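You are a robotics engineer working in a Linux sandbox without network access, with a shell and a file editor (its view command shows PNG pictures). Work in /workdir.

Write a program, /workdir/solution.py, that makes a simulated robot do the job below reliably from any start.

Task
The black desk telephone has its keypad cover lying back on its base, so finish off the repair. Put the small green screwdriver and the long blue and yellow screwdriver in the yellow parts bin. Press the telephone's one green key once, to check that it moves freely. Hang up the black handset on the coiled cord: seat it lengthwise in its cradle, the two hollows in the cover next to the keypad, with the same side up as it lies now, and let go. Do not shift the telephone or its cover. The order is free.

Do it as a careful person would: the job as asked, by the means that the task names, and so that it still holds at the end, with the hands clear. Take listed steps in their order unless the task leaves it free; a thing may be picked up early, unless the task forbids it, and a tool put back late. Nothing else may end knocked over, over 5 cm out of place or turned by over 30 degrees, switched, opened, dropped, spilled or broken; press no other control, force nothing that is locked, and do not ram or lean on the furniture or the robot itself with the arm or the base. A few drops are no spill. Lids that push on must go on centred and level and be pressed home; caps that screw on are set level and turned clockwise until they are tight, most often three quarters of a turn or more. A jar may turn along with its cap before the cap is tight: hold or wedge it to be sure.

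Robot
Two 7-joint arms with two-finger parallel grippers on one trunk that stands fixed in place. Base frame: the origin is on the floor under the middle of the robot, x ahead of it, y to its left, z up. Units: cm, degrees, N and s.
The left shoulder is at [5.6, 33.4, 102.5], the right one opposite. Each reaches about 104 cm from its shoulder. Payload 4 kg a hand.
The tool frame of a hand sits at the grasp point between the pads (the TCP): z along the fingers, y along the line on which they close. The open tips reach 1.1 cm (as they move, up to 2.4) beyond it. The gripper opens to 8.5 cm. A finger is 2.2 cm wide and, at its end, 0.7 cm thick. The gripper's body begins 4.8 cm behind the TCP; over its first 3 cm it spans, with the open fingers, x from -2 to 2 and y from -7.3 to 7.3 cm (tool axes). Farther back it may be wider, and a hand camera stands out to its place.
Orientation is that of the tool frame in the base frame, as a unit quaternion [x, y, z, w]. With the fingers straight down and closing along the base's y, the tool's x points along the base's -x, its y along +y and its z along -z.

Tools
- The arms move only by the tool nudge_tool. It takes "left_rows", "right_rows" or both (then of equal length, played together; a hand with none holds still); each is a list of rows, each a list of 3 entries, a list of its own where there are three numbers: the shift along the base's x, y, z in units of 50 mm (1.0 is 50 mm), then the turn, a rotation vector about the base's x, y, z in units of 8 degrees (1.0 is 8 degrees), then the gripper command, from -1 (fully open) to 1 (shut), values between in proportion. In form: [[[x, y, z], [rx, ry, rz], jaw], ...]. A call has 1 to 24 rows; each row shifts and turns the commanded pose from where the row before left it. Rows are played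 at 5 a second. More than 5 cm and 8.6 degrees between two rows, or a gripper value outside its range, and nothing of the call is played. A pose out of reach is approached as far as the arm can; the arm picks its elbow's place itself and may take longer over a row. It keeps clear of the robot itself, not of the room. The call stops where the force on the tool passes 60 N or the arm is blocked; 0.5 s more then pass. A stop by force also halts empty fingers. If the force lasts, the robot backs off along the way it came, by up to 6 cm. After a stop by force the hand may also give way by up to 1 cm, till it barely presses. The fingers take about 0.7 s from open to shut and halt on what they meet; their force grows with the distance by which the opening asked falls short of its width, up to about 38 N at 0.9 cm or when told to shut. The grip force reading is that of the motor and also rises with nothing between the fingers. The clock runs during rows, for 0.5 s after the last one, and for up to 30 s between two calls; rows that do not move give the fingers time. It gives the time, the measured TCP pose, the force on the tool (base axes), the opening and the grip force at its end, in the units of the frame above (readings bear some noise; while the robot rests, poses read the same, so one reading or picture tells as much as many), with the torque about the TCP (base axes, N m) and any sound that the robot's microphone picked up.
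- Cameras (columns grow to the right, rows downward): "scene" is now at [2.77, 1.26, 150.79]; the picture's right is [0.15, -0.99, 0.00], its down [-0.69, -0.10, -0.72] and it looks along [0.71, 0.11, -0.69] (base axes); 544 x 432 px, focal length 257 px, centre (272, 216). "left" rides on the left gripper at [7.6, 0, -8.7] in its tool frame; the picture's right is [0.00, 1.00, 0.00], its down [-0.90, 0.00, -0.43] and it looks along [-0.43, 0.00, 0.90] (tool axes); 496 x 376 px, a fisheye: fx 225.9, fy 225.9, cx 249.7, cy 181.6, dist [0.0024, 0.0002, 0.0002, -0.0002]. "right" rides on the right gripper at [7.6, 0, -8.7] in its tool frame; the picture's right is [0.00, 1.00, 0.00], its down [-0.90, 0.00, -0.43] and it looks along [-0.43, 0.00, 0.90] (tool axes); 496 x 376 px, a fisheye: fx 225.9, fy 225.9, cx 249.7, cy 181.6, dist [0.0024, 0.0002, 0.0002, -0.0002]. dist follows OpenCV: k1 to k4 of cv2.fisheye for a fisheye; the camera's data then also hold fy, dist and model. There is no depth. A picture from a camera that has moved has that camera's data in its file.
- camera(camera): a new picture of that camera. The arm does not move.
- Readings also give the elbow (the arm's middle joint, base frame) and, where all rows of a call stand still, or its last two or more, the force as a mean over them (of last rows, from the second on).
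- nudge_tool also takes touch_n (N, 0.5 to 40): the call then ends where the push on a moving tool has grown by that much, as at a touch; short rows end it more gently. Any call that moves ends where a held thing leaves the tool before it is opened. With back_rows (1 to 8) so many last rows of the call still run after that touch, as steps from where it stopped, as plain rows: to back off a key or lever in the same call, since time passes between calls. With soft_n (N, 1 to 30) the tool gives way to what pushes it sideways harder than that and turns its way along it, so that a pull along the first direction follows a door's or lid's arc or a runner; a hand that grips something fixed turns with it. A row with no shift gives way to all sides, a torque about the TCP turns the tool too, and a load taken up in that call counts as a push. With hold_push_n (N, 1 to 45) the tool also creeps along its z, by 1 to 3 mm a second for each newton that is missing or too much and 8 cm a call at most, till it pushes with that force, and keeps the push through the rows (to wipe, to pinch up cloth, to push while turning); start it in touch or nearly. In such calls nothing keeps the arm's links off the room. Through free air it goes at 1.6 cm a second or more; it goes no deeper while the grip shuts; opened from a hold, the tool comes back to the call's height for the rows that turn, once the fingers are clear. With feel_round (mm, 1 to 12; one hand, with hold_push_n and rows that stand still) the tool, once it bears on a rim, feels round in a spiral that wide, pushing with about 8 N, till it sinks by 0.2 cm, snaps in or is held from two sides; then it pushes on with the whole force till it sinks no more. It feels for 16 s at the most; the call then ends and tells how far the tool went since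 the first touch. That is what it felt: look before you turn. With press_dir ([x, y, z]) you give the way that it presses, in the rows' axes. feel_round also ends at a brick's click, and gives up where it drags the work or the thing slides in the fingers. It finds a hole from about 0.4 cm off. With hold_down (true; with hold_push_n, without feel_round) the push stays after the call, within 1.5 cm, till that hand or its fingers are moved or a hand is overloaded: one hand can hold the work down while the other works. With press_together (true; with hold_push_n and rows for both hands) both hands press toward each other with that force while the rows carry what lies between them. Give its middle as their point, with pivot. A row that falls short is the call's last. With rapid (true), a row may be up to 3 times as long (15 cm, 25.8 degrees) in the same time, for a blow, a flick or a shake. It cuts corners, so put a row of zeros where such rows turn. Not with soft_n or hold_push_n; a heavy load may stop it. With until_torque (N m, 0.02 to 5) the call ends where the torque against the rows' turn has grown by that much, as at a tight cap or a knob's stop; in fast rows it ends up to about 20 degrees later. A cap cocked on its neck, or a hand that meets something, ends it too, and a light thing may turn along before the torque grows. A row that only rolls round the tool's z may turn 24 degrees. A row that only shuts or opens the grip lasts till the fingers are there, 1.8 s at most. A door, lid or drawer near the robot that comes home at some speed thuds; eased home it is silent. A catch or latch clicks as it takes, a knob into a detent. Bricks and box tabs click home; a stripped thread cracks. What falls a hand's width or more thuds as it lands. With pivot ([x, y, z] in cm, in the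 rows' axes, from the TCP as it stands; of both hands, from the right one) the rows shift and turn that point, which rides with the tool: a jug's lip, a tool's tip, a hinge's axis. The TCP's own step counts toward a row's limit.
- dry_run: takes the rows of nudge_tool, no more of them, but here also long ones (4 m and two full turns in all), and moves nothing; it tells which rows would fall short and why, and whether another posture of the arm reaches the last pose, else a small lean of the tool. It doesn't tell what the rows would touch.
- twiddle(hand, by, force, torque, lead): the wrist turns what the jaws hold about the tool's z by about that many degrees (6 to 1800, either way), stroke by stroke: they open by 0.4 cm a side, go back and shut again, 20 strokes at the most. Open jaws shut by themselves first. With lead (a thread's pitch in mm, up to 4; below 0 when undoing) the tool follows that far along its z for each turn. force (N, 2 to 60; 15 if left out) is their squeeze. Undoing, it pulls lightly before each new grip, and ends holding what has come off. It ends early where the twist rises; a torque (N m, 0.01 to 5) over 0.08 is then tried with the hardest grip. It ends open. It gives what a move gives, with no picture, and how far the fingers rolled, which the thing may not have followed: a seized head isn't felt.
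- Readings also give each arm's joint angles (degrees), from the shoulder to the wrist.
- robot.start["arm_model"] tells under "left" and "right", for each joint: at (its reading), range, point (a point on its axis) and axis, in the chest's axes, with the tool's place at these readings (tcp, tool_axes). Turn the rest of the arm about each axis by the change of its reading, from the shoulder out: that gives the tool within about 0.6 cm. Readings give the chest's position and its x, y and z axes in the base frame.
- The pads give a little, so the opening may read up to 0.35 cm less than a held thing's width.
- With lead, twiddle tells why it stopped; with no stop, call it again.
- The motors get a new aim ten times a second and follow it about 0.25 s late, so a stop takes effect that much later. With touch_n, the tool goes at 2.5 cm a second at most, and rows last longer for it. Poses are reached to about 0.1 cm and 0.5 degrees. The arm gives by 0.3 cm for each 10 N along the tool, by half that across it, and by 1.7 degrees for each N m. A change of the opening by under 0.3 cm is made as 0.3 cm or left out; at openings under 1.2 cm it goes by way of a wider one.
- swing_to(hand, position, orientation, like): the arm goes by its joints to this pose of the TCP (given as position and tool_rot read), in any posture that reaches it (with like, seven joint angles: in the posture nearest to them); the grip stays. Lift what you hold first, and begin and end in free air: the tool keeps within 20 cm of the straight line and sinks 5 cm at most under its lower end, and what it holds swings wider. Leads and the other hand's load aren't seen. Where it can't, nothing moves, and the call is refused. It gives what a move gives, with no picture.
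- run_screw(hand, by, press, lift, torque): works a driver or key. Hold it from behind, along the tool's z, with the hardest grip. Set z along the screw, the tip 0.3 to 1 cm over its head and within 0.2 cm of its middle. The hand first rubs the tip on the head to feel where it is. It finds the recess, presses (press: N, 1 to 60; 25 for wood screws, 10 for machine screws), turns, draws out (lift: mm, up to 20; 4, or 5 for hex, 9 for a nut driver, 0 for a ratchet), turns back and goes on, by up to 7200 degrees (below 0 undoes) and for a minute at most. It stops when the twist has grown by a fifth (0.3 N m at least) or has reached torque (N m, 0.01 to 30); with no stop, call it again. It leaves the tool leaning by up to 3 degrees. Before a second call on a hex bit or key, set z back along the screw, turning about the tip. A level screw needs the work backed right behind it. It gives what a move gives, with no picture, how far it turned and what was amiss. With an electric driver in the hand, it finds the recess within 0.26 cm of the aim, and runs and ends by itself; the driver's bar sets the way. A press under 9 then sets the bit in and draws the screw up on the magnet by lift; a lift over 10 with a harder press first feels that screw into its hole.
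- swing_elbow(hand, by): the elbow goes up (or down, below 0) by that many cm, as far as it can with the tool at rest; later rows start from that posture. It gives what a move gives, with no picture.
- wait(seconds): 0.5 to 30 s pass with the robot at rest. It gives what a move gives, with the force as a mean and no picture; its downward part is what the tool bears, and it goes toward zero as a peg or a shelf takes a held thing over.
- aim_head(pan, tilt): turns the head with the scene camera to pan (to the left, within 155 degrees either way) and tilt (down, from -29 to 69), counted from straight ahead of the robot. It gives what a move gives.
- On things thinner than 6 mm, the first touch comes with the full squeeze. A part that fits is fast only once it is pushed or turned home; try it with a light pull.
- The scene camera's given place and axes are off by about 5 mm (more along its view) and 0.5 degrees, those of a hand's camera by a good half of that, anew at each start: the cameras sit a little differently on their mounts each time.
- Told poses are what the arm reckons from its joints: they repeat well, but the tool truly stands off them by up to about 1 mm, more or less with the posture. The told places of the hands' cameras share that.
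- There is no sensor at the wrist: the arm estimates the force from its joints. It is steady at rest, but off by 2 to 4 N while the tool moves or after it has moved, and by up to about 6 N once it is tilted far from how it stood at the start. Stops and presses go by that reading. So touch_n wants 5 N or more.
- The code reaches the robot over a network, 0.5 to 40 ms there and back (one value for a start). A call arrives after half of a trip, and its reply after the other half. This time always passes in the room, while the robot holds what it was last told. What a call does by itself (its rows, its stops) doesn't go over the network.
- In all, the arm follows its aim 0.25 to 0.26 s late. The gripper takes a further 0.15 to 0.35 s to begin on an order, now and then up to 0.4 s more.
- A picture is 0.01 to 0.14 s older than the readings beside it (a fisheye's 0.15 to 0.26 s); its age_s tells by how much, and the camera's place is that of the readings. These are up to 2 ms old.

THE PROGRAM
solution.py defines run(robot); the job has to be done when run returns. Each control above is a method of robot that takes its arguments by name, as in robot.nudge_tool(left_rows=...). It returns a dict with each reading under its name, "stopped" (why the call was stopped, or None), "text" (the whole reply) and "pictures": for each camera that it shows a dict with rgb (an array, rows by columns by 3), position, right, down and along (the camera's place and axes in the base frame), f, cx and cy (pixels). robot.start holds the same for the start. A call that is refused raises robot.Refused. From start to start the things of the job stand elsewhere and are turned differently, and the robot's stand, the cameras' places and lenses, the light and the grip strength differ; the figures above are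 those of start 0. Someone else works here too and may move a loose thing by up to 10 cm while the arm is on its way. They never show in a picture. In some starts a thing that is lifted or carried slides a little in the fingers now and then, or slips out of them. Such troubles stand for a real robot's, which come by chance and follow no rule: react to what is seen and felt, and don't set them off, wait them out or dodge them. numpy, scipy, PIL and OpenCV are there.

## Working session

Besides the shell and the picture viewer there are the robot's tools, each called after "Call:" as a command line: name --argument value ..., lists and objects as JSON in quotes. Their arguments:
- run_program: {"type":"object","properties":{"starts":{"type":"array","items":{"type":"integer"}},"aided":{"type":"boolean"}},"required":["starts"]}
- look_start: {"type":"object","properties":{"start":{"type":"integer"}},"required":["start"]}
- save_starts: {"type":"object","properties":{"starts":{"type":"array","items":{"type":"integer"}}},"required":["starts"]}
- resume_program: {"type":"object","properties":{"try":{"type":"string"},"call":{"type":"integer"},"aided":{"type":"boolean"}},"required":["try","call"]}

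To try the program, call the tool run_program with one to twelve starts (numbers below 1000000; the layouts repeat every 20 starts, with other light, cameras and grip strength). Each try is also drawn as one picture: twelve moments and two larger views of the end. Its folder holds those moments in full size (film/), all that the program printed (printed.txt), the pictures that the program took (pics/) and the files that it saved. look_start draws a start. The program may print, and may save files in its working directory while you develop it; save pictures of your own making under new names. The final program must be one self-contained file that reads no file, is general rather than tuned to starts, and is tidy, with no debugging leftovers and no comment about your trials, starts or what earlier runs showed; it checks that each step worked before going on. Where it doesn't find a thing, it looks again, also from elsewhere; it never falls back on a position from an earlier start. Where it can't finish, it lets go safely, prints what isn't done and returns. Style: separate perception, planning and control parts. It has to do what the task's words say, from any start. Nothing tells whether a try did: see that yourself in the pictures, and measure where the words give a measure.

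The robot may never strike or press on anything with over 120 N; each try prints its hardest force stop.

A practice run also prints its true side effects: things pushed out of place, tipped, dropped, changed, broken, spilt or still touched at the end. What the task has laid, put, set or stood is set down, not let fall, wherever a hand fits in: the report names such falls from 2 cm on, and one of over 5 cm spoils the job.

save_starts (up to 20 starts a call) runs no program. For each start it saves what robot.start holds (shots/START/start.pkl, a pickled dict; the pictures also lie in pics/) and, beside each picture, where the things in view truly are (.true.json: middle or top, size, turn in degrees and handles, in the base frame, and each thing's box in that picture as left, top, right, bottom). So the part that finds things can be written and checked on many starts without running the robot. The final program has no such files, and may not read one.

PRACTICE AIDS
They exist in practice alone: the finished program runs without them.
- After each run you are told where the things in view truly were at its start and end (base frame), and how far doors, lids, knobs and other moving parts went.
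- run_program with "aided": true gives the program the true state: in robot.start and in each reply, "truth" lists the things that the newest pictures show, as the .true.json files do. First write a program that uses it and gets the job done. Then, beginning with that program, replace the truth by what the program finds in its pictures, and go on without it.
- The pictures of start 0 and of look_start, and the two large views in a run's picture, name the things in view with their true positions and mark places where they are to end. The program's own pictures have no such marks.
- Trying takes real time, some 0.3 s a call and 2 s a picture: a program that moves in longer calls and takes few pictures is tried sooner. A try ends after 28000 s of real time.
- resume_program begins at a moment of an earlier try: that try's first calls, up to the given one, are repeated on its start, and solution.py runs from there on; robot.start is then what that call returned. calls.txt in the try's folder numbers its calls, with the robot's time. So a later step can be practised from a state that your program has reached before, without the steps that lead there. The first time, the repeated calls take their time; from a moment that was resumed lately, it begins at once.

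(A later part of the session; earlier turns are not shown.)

View /workdir/view/scenes0.png

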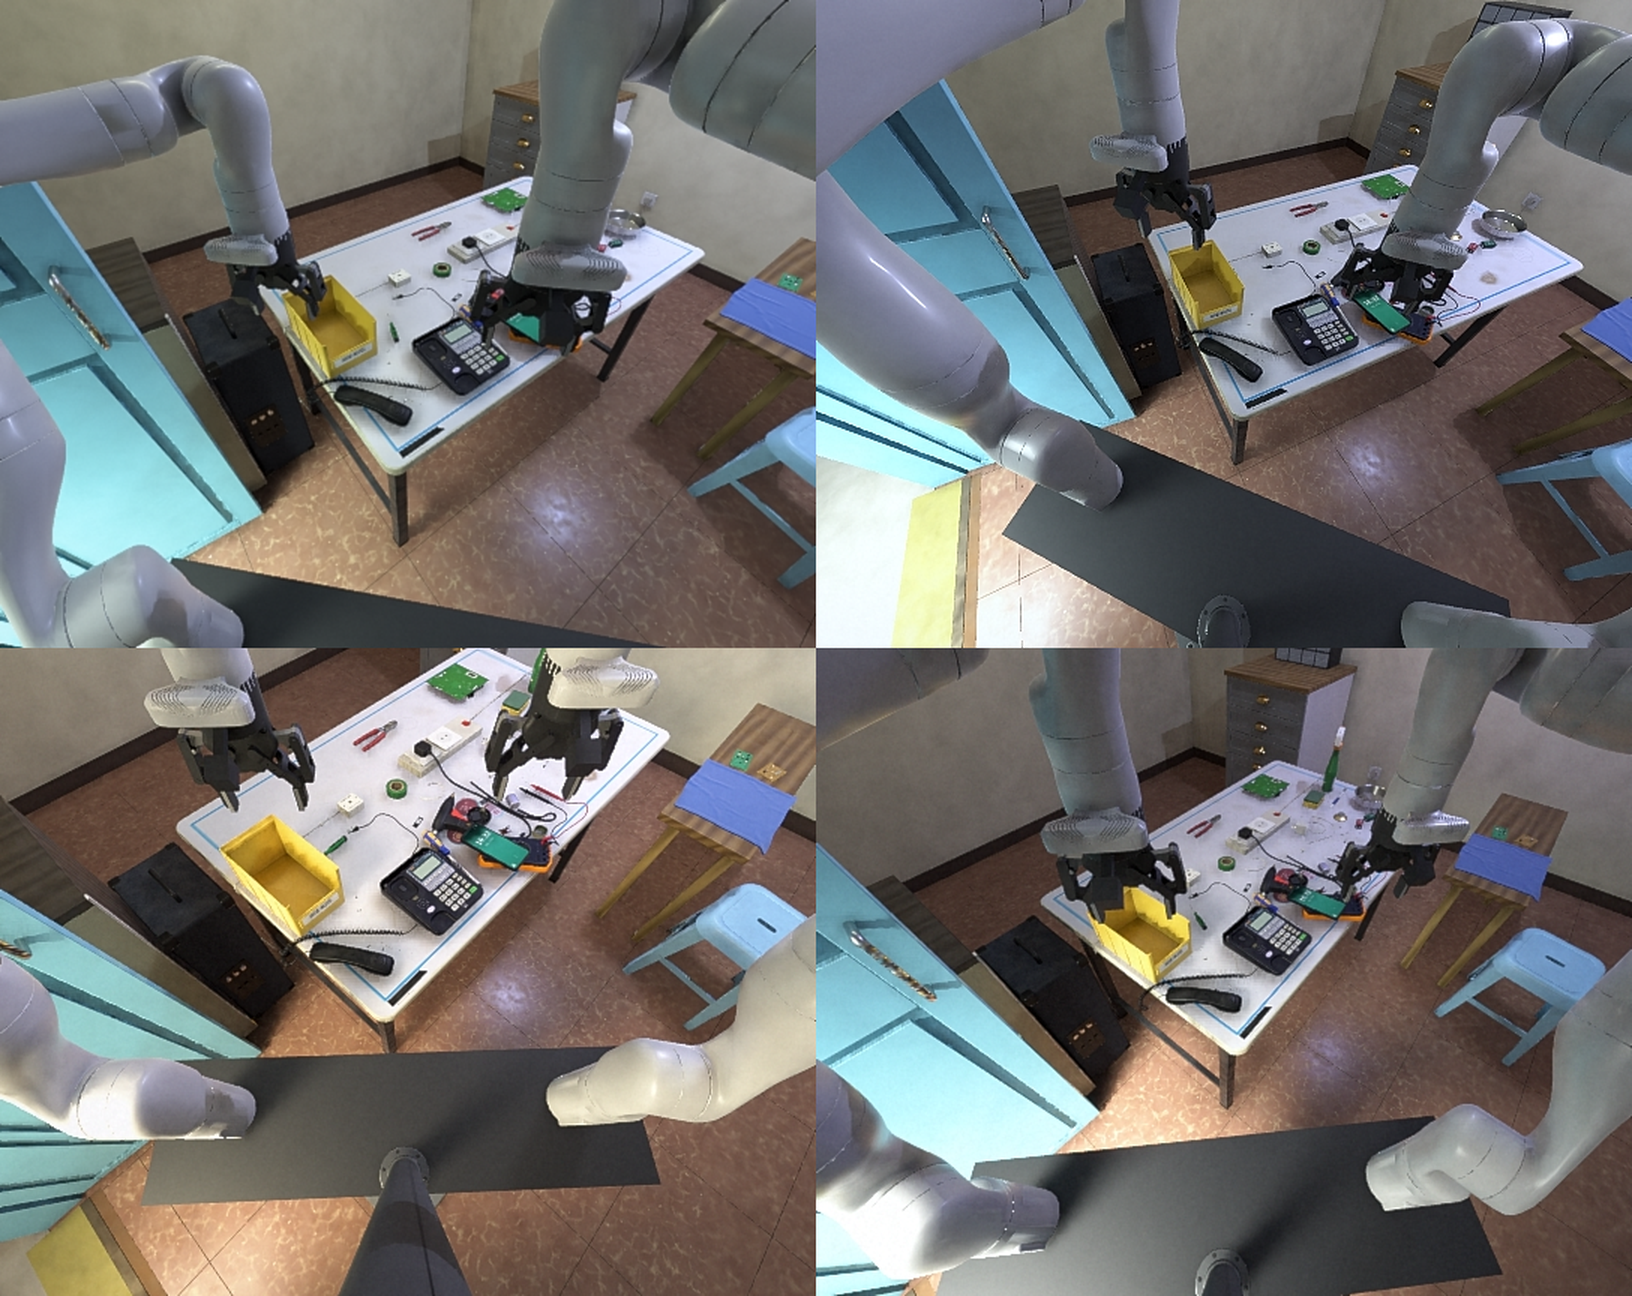

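View /workdir/view/scenes1.png

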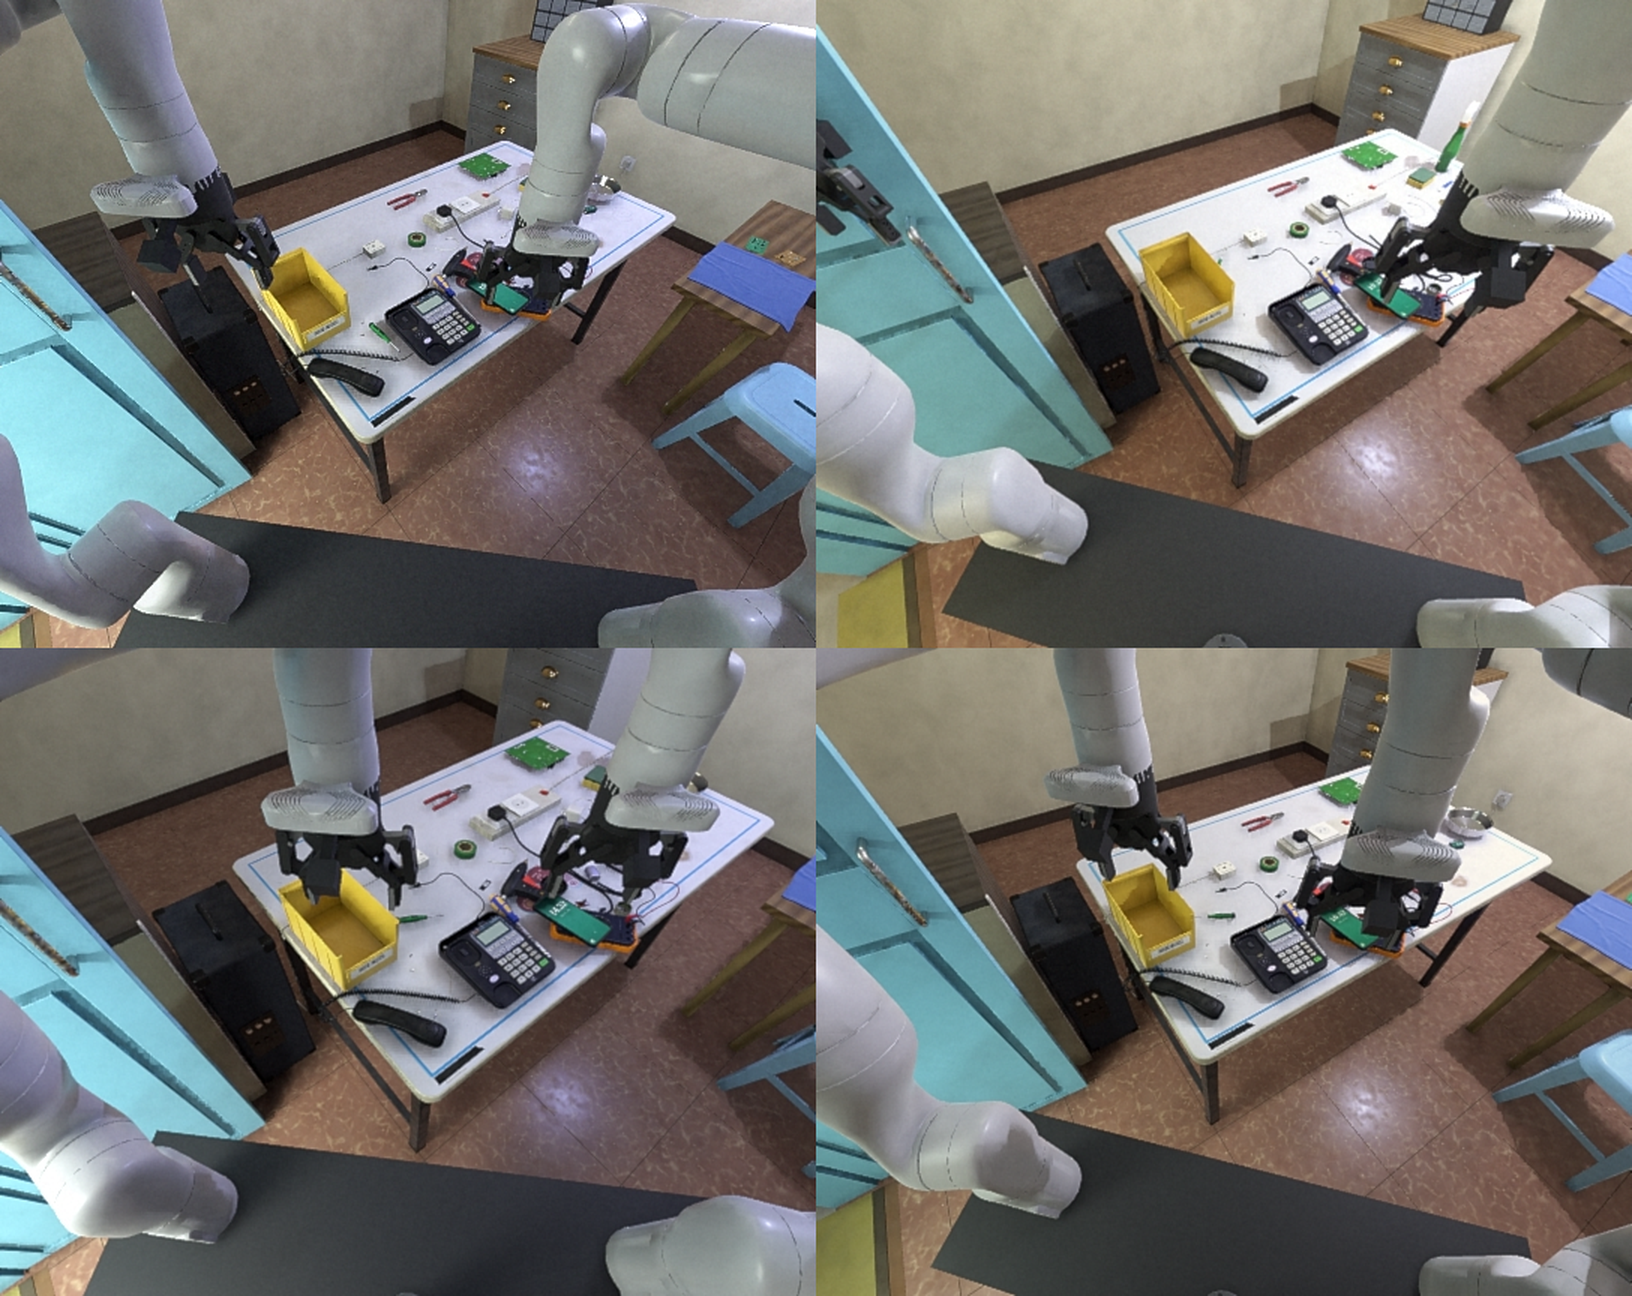

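View /workdir/view/scenes2.png

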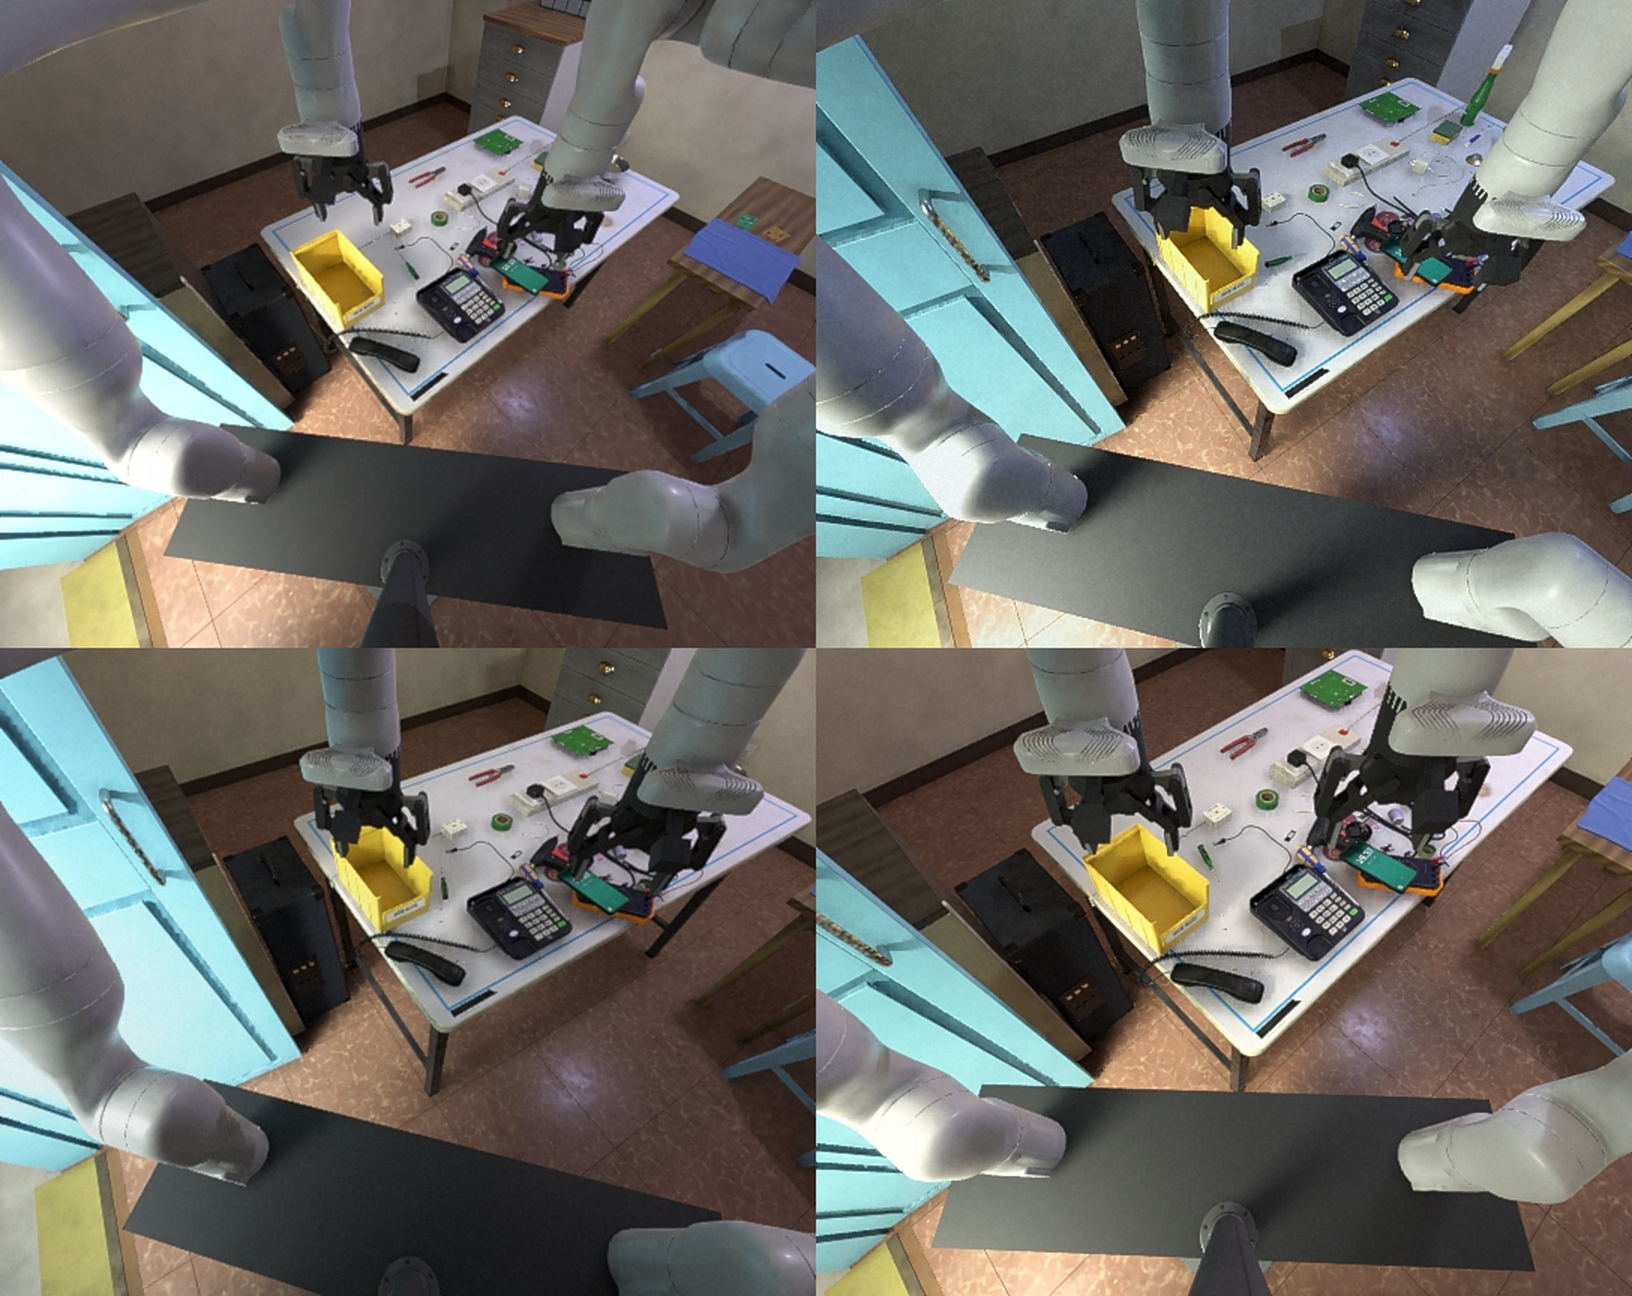

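Call:
look_start --start 5

```text
clock: 0.0
left_position: [30.17, 58.36, 118.17]
left_tool_rot: [-0.001, 1.0, 0.0, 0.0]
left_wrist_force: [0.0, 0.0, 0.0]
left_torque: [0.0, 0.0, 0.0]
left_grip_width: 8.51
left_gripper_force: 0.1
left_joint angles: [-25.2, 5.1, 24.5, 76.6, -2.1, 98.7, -130.8]
left_elbow: [9.39, 35.19, 144.4]
right_position: [34.47, -14.99, 117.77]
right_tool_rot: [-0.002, 1.0, 0.0, -0.001]
right_wrist_force: [0.0, 0.0, 0.0]
right_torque: [0.0, 0.0, 0.0]
right_grip_width: 8.51
right_gripper_force: 0.1
right_joint angles: [31.4, 3.5, -0.8, 78.7, 0.0, 97.8, 148.0]
right_elbow: [8.49, -32.1, 144.52]
chest position: [-0.01, 0.0, 102.48]
chest axes: [[1.0, 0.0, 0.0], [0.0, 1.0, 0.0], [0.0, 0.0, 1.0]]
head pan, tilt: [13.2, 52.2]
pictures: runs/002_start5/pics/000_scene.png, runs/002_start5/pics/000_right.png, runs/002_start5/pics/000_left.png
```

```bash
cd /workdir; cat > dev/motion.py <<'E'
import numpy as np
from scipy.spatial.transform import Rotation as Rot

def down_rot(yaw_deg):
    """fingers down; yaw 0: closing along base y, camera toward the robot"""
    return Rot.from_euler('z', yaw_deg, degrees=True) * Rot.from_quat([0,1,0,0])

class Arm:
    def __init__(s, robot, side, state):
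        s.robot=robot; s.side=side; s.st=state; s.jaw=-1.0
    @property
    def p(s): return np.array(s.st[0][s.side+'_position'])
    @property
    def R(s): return Rot.from_quat(s.st[0][s.side+'_tool_rot'])
    def rows(s,p,R,jaw=None,step=4.5,turn=7.5):
        jaw=s.jaw if jaw is None else jaw
        d=np.array(p,float)-s.p; rv=(R*s.R.inv()).as_rotvec(degrees=True)
        n=max(1,int(np.ceil(max(np.linalg.norm(d)/step,np.linalg.norm(rv)/turn))))
        return [[list(d/n/5),list(rv/n/8),jaw] for _ in range(n)]
    def go(s,p,R,jaw=None,step=4.5,turn=7.5,**kw):
        rows=s.rows(p,R,jaw,step,turn)
        if jaw is not None: s.jaw=jaw
        for i in range(0,len(rows),24):
            r=s.robot.nudge_tool(**{s.side+'_rows':rows[i:i+24]},**kw); s.st[0]=r
            if r['stopped']: print('stopped',r['stopped']); break
        return r
E
cat dev/motion.py > solution.py; cat >> solution.py <<'E'
import pickle, time
def run(robot):
    st=[robot.start]
    L=Arm(robot,'left',st); R=Arm(robot,'right',st)
    print(robot.start['truth'])
    r=L.go([40,35,112],down_rot(0)); print(r['text']); print(r.keys(), r['pictures'].keys())
    r=R.go([70,-3,100],down_rot(45)); print(r['text']); print(r['pictures'].keys())
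    r=robot.camera(camera='right'); print(r['text'], r.keys())
    print(r['truth'])
    r=R.go([70,-3,90],down_rot(45)); print(r['text'])
    r=robot.camera(camera='right')
    r=R.go([82,-6,92],down_rot(40)); print(r['text'])
    r=robot.camera(camera='right')
    r=R.go([82,-6,105],down_rot(40)); print(r['text'])
    r=robot.camera(camera='right')
    r=R.go([40,-35,110],down_rot(0)); print(r['text'])
    r=L.go([72,33,105],down_rot(45)); print(r['text'])
    r=robot.camera(camera='left')
    r=L.go([52,18,105],down_rot(75)); print(r['text'])
    r=L.go([52,18,92],down_rot(75)); print(r['text'])
    r=robot.camera(camera='left')
    r=L.go([40,35,112],down_rot(0))
    r=robot.camera(camera='scene')
E
```

```text
(no output)
```

Call:
run_program --starts '[0]' --aided true

```text
start 0: the program ran to its end; ended at 20 s after 17 calls; force stops 0; side effects: none; picture: runs/003_start0/film.png
truly, at the start (base frame, cm): green screwdriver middle [78.2, 17.9, 75.6], turned 23.0 degrees; parts bin middle [71.1, 32.9, 81.2], turned -45.0 degrees; blue screwdriver middle [80.1, -7.6, 75.9], turned -141.0 degrees; telephone handset middle [51.4, 17.6, 77.0], turned 166.0 degrees; handset cradle top [64.0, 0.7, 77.7], turned -45.0 degrees; coiled cord middle [56.9, 21.1, 75.5]; strip of black tape middle [44.7, 5.0, 75.0], turned -45.0 degrees
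truly, at the end (base frame, cm): green screwdriver middle [78.2, 17.9, 75.6], turned 23.0 degrees; parts bin middle [71.1, 32.9, 81.2], turned -45.0 degrees; blue screwdriver middle [80.1, -7.6, 75.9], turned -141.0 degrees; speaker key middle [68.4, -11.3, 78.2], slid to -0.0 (shut 0.0, open 0.2); telephone handset middle [51.4, 17.6, 77.0], turned 166.0 degrees; handset cradle top [64.0, 0.7, 77.7], turned -45.0 degrees; coiled cord middle [56.9, 21.1, 75.5]
truly, parts that move: seven key slides from 0 (shut) to 2 (open) mm: -0 at the start, -0 to -0 on the way, -0 at the end; speaker key slides from 0 (shut) to 2 (open) mm: -0 at the start, -0 to -0 on the way, -0 at the end; four key slides from 0 (shut) to 2 (open) mm: -0 at the start, -0 to -0 on the way, -0 at the end; one key slides from 0 (shut) to 2 (open) mm: -0 at the start, -0 to -0 on the way, -0 at the end; mute key slides from 0 (shut) to 2 (open) mm: -0 at the start, -0 to -0 on the way, -0 at the end; five key slides from 0 (shut) to 2 (open) mm: -0 at the start, -0 to -0 on the way, -0 at the end; two key slides from 0 (shut) to 2 (open) mm: -0 at the start, -0 to -0 on the way, -0 at the end; eight key slides from 0 (shut) to 2 (open) mm: -0 at the start, -0 to -0 on the way, -0 at the end
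 [-0.375, 0.927, -0.002, -0.002]
left_wrist_force: [0.0, 0.1, 0.3]
left_torque: [-0.1, -0.05, 0.09]
left_grip_width: 8.53
left_gripper_force: 0.1
left_joint angles: [-0.4, 63.3, -52.3, 1.4, 51.4, 116.0, 134.9]
left_elbow: [43.3, 34.01, 121.9]
left hand out of reach, approached as far as the arm can: row 8 (row 8: joint 4, 6 at its end (1 is at the shoulder); short by 0.7 cm and 1.0 degrees)
right_position: [39.97, -34.94, 109.98]
right_tool_rot: [0.001, 1.0, 0.001, 0.002]
right_wrist_force: [4.2, -0.9, 0.5]
right_torque: [0.16, 0.58, 0.0]
right_grip_width: 8.53
right_gripper_force: 0.1
right_joint angles: [-58.5, 43.1, -110.3, 91.3, 41.2, 102.6, 132.4]
right_elbow: [19.61, -57.9, 133.6]
left joints allow a turn about the tool's z of: [40.0, -310.0]
chest position: [-0.0, -0.01, 102.48]
chest axes: [[1.0, 0.0, 0.0], [0.0, 1.0, 0.0], [0.0, 0.0, 1.0]]
head pan, tilt: [8.6, 44.0]
clock: 15.9
left_position: [52.09, 18.03, 105.07]
left_tool_rot: [-0.609, 0.793, 0.003, 0.003]
left_wrist_force: [-0.1, -1.3, -0.8]
left_torque: [0.13, -0.07, 0.17]
left_grip_width: 8.53
left_gripper_force: 0.1
left_joint angles: [-10.1, 32.8, -51.3, 72.9, 25.5, 86.0, 66.6]
left_elbow: [27.89, 37.71, 138.09]
right_position: [39.98, -34.94, 109.98]
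right_tool_rot: [0.001, 1.0, 0.001, 0.002]
right_wrist_force: [4.2, -0.5, 0.4]
right_torque: [0.07, 0.66, -0.01]
right_grip_width: 8.53
right_gripper_force: 0.1
right_joint angles: [-58.5, 43.2, -110.3, 91.3, 41.2, 102.6, 132.4]
right_elbow: [19.61, -57.9, 133.6]
left joints allow a turn about the tool's z of: [130.0, -270.0]
chest position: [-0.0, -0.01, 102.48]
chest axes: [[1.0, 0.0, 0.0], [0.0, 1.0, 0.0], [0.0, 0.0, 1.0]]
head pan, tilt: [8.6, 44.0]
clock: 17.0
left_position: [51.98, 17.99, 92.01]
left_tool_rot: [-0.609, 0.793, 0.0, -0.001]
left_wrist_force: [-1.2, -0.7, 0.4]
left_torque: [0.01, -0.24, -0.04]
left_grip_width: 8.53
left_gripper_force: 0.0
left_joint angles: [-10.6, 39.4, -48.5, 88.7, 31.1, 66.3, 60.8]
left_elbow: [31.71, 38.6, 135.29]
right_position: [39.97, -34.94, 109.98]
right_tool_rot: [0.001, 1.0, 0.001, 0.002]
right_wrist_force: [4.2, -0.2, 0.3]
right_torque: [0.0, 0.67, 0.02]
right_grip_width: 8.53
right_gripper_force: 0.0
right_joint angles: [-58.5, 43.2, -110.3, 91.3, 41.2, 102.6, 132.4]
right_elbow: [19.61, -57.9, 133.6]
left joints allow a turn about the tool's z of: [140.0, -310.0]
chest position: [-0.0, -0.01, 102.48]
chest axes: [[1.0, 0.0, 0.0], [0.0, 1.0, 0.0], [0.0, 0.0, 1.0]]
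head pan, tilt: [8.6, 44.0]
```

```bash
cd /workdir; ls runs/003_start0 runs/003_start0/*/; cat runs/003_start0/calls.txt; grep -v "joint angles\|elbow\|chest\|head pan" runs/003_start0/printed.txt | head -70 | cut -c1-1500
```

```text
runs/003_start0:
calls.txt
film
film.png
pics
printed.txt
solution.py

runs/003_start0/film/:
00_0s.png
01_0s.png
02_5s.png
03_5s.png
04_10s.png
05_10s.png
06_16s.png
07_16s.png
08_20s.png
09_20s.png
10_20s.png
11_20s.png

runs/003_start0/pics/:
000_left.json
000_left.png
000_right.json
000_right.png
000_scene.json
000_scene.png
004_right.json
004_right.png
006_right.json
006_right.png
008_right.json
008_right.png
010_right.json
010_right.png
014_left.json
014_left.png
018_left.json
018_left.png
020_scene.json
020_scene.png
1 1.2 s nudge_tool
2 5.1 s nudge_tool
3 5.2 s camera
4 6.2 s nudge_tool
5 6.2 s camera
6 6.9 s nudge_tool
7 6.9 s camera
8 7.6 s nudge_tool
9 7.6 s camera
10 10.2 s nudge_tool
11 12.8 s nudge_tool
12 12.8 s camera
13 15.9 s nudge_tool
14 17.0 s nudge_tool
15 17.0 s camera
16 19.7 s nudge_tool
17 19.7 s camera
[{'name': 'green screwdriver', 'centre': [78.2, 17.9, 75.6], 'size': [11.9, 1.5, 1.5], 'yaw': 23.0, 'tilt': 3, 'foot_top_z': [74.6, 76.7]}, {'name': 'parts bin', 'centre': [71.1, 32.9, 81.2], 'size': [15.0, 23.5, 12.5], 'yaw': -45.0, 'tilt': 0, 'foot_top_z': [75.0, 87.5], 'handles': [[63.0, 24.8, 81.5]]}, {'name': 'blue screwdriver', 'centre': [80.1, -7.6, 75.9], 'size': [22.0, 2.7, 2.7], 'yaw': -141.0, 'tilt': 3, 'foot_top_z': [73.9, 77.9]}, {'name': 'telephone handset', 'centre': [51.4, 17.6, 77.0], 'size': [4.9, 19.2, 4.0], 'yaw': 166.0, 'tilt': 0, 'foot_top_z': [75.0, 79.0]}, {'name': 'handset cradle', 'top': [64.0, 0.7, 77.7], 'size': [5.4, 19.8], 'yaw': -45.0}, {'name': 'coiled cord', 'centre': [56.9, 21.1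, 75.5], 'corners': [[54.8, 33.3, 74.9], [51.3, 32.5, 74.5], [60.5, 2.5, 75.9], [60.5, 2.5, 75.9]], 'top_z': 76.4}, {'name': 'strip of black tape', 'centre': [44.7, 5.0, 75.0], 'size': [11.7, 1.8, 0.0], 'yaw': -45.0, 'tilt': 0, 'foot_top_z': [75.0, 75.0]}]
clock: 1.2
left_position: [40.01, 34.96, 112.05]
left_tool_rot: [0.0, 1.0, -0.001, 0.002]
left_wrist_force: [0.4, -1.8, 0.2]
left_torque: [0.2, -0.02, 0.14]
left_grip_width: 8.53
left_gripper_force: 0.1
right_position: [36.77, -8.03, 116.66]
right_tool_rot: [0.0, 1.0, 0.001, 0.0]
right_wrist_force: [0.0, 0.2, 0.0]
right_torque: [-0.06, -0.02, -0.02]
right_grip_width: 8.53
right_gripper_force: 0.1
left joints allow a turn about the tool's z of: [50.0, -350.0]
clock: 5.1
left_position: [40.02, 34.96, 112.0]
left_tool_rot: [0.0, 1.0, 0.0, 0.0]
left_wrist_force: [0.3, -1.3, 0.3]
left_torque: [0.22, 0.0, 0.15]
left_grip_width: 8.53
left_gripper_force: 0.1
right_position: [63.88, -3.98, 103.03]
right_tool_rot: [-0.315, 0.949, 0.0, 0.0]
right_wrist_force: [1.0, 0.4, -0.1]
right_torque: [-0.09, 0.04, -0.08]
right_grip_width: 8.53
right_gripper_force: 0.1
right hand out of reach, approached as far as the arm can: row 8 (row 8: joint 7 at its end (1 is at the shoulder); short by 2.7 cm and 3.0 degrees)
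right joints allow a turn about the tool's z of: [350.0, 0.0]
dict_keys([])
taken dict_keys(['stopped', 'text', 'taken', 'truth', 'pictures'])
[{'name': 'green screwdriver', 'centre': [78.2, 17.9, 75.6], 'size': [11.9, 1.5, 1.5], 'yaw': 23.0, 'tilt': 3, 'foot_top_z': [74.6, 76.7]}, {'name': 'parts bin', 'centre': [71.1, 32.9, 81.2], 'size': [15.0, 23.5, 12.5], 'yaw': -45.0, 'tilt': 0, 'foot_top_z': [75.0, 87.5], 'handles': [[63.0, 24.8, 81.5]]}, {'name': 'blue screwdriver', 'centre': [80.1, -7.6, 75.9], 'size': [22.0, 2.7, 2.7], 'yaw': -141.0, 'tilt': 3, 'foot_top_z': [73.9, 77.9]}, {'name': 'speaker key', 'centre': [68.4, -11.3, 78.2], 'handles': [[68.3, -11.3, 78.5]], 'moves': 'slides', 'axis': [0.06, 0.06, -1.0], 'now': -0.0, 'shut_open': [0.0, 0.2]}, {'name': 'telephone handset', 'centre': [51.4, 17.6, 77.0], 'size': [4.9, 19.2, 4.0], 'yaw': 166.0, 'tilt': 0, 'foot_top_z': [75.0, 79.0]}, {'name': 'handset cradle', 'top': [64.0, 0.7, 77.7], 'size': [5.4, 19.8], 'yaw': -45.0}, {'name': 'four key', 'centre': [66.0, -3.9, 78.5], 'handles': [[66.0, -3.9, 78.8]], 'moves': 'slides', 'axis': [0.06, 0.06, -1.0], 'now': -0.0, 'shut_open': [0.0, 0.2]}, {'name': 'one key', 'centre': [67.3, -2.6, 78.7], 'handles': [[67.2, -2.6, 78.9]], 'moves': 'slides', 'axis': [0.06, 0.06, -1.0], 'now': -0.0, 'shut_open': [0.0, 0.2]}, {'name': 'seven key', 'centre': [64.7, -5.2, 78.3], 'handles': [[64.7, -5.2, 78.6]], 'moves': 'slides', 'axis': [0.06, 0.06, -1.0], 'now': -0.0, 'shut_open': [0.0, 0.2]}, {'name': 'mute key', 'centre': [68.8, -1.4, 78.8], 'handles': [[68.8, -1.4, 79.1]], 'moves': 'slides', 'axis': [0.06, 0.06, -1.0], 'now': -
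clock: 6.2
left_position: [40.02, 34.96, 112.0]
left_tool_rot: [0.0, 1.0, 0.0, 0.0]
left_wrist_force: [0.0, -1.3, 0.8]
left_torque: [0.2, -0.04, 0.12]
left_grip_width: 8.53
left_gripper_force: 0.0
right_position: [64.88, -3.85, 100.7]
right_tool_rot: [-0.326, 0.945, 0.001, 0.001]
right_wrist_force: [1.3, 0.8, 1.2]
right_torque: [-0.22, 0.02, 0.04]
right_grip_width: 8.53
right_gripper_force: 0.0
right hand out of reach, approached as far as the arm can: row 1 (row 1: joint 7 at its end (1 is at the shoulder); short by 1.1 cm and 1.0 degrees)
right joints allow a turn about the tool's z of: [350.0, 0.0]
clock: 6.9
left_position: [40.02, 34.96, 111.99]
left_tool_rot: [0.0, 1.0, 0.0, 0.0]
left_wrist_force: [0.1, -1.2, 0.5]
left_torque: [0.2, -0.02, 0.12]
left_grip_width: 8.53
left_gripper_force: 0.1
right_position: [65.08, -3.88, 100.45]
right_tool_rot: [-0.326, 0.945, 0.0, 0.005]
right_wrist_force: [2.2, 0.1, 1.5]
right_torque: [-0.05, 0.15, -0.02]
right_grip_width: 8.53
right_gripper_force: 0.0
right hand out of reach, approached as far as the arm can: row 1 (row 1: joint 7 at its end (1 is at the shoulder); short by 3.6 cm and 0.0 degrees)
right joints allow a turn about the tool's z of: [350.0, 0.0]
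clock: 7.6
left_position: [40.02, 34.96, 112.0]
left_tool_rot: [0.0, 1.0, 0.0, 0.0]
left_wrist_force: [0.0, -1.1, 0.6]
left_torque: [0.2, -0.04, 0.12]
left_grip_width: 8.53
left_gripper_force: 0.2
```

View /workdir/runs/002_start5/pics/000_scene.png

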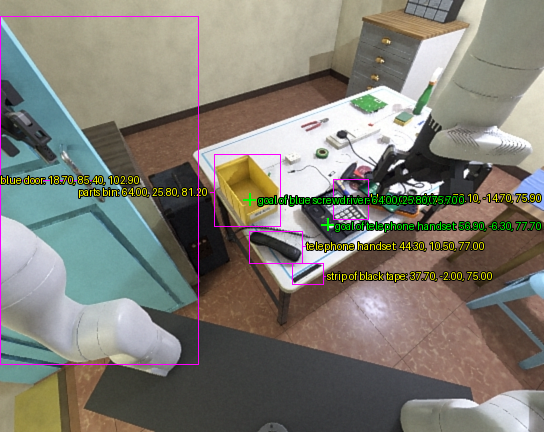

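View /workdir/runs/003_start0/film.png

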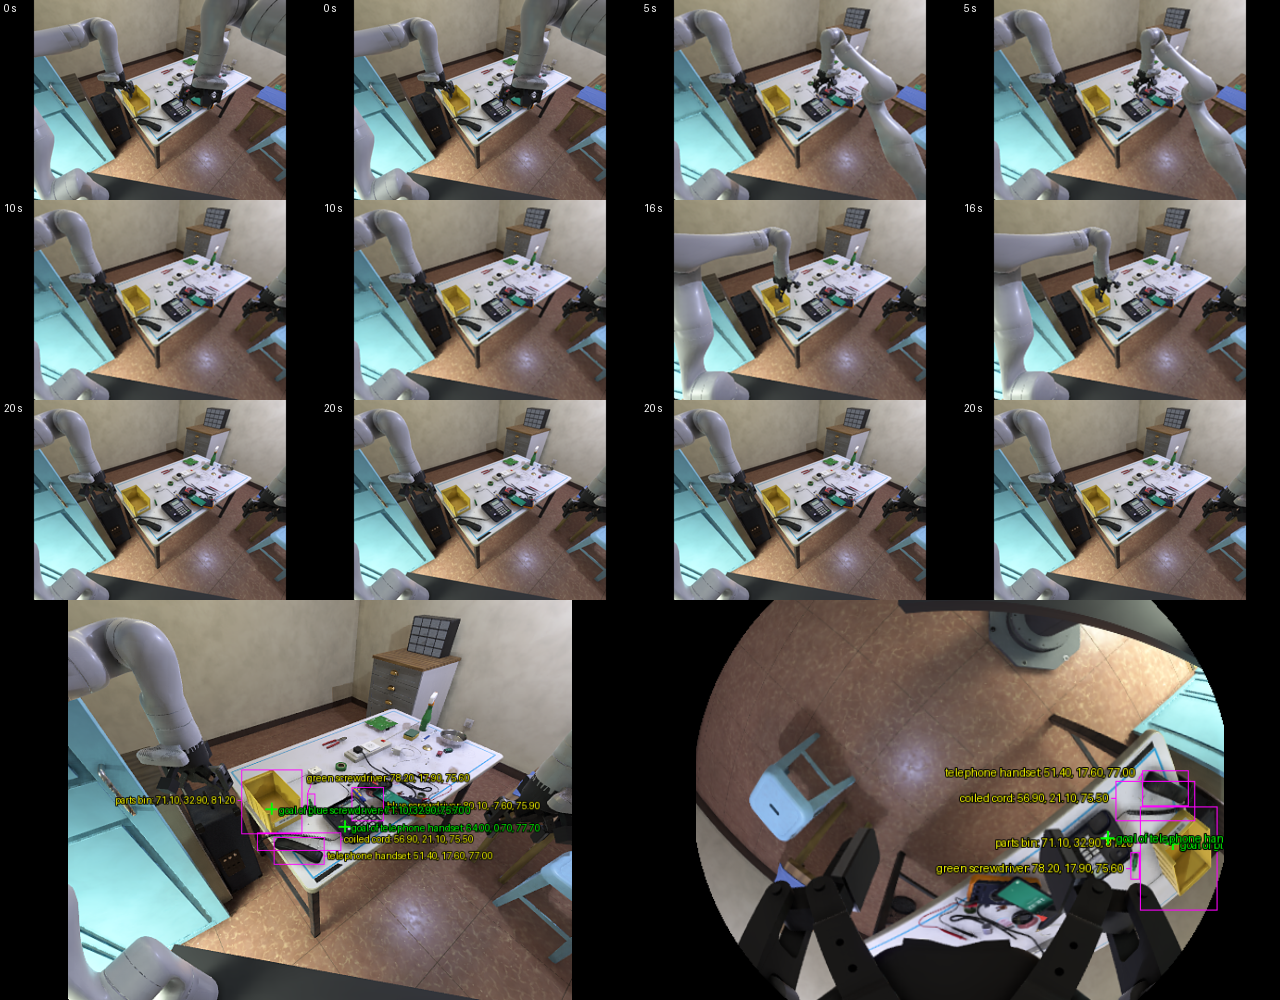

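```bash
cd /workdir; cat > dev/mont.py <<'E'
import sys
from PIL import Image, ImageDraw
out=sys.argv[1]; cols=int(sys.argv[2]); sc=float(sys.argv[3]); fs=sys.argv[4:]
ims=[Image.open(f).convert('RGB') for f in fs]
w=int(max(i.width for i in ims)*sc); h=int(max(i.height for i in ims)*sc)
rows=(len(ims)+cols-1)//cols
m=Image.new('RGB',(w*cols,h*rows))
for k,i in enumerate(ims):
    j=i.resize((int(i.width*sc),int(i.height*sc)),Image.LANCZOS)
    ImageDraw.Draw(j).text((3,3),'/'.join(fs[k].split('/')[-3:]),fill=(255,255,0))
    m.paste(j,((k%cols)*w,(k//cols)*h))
m.save(out)
E
P=runs/003_start0/pics; python3 dev/mont.py view/a.png 2 1.7 $P/004_right.png $P/014_left.png $P/018_left.png $P/020_scene.png
```

```text
(no output)
```

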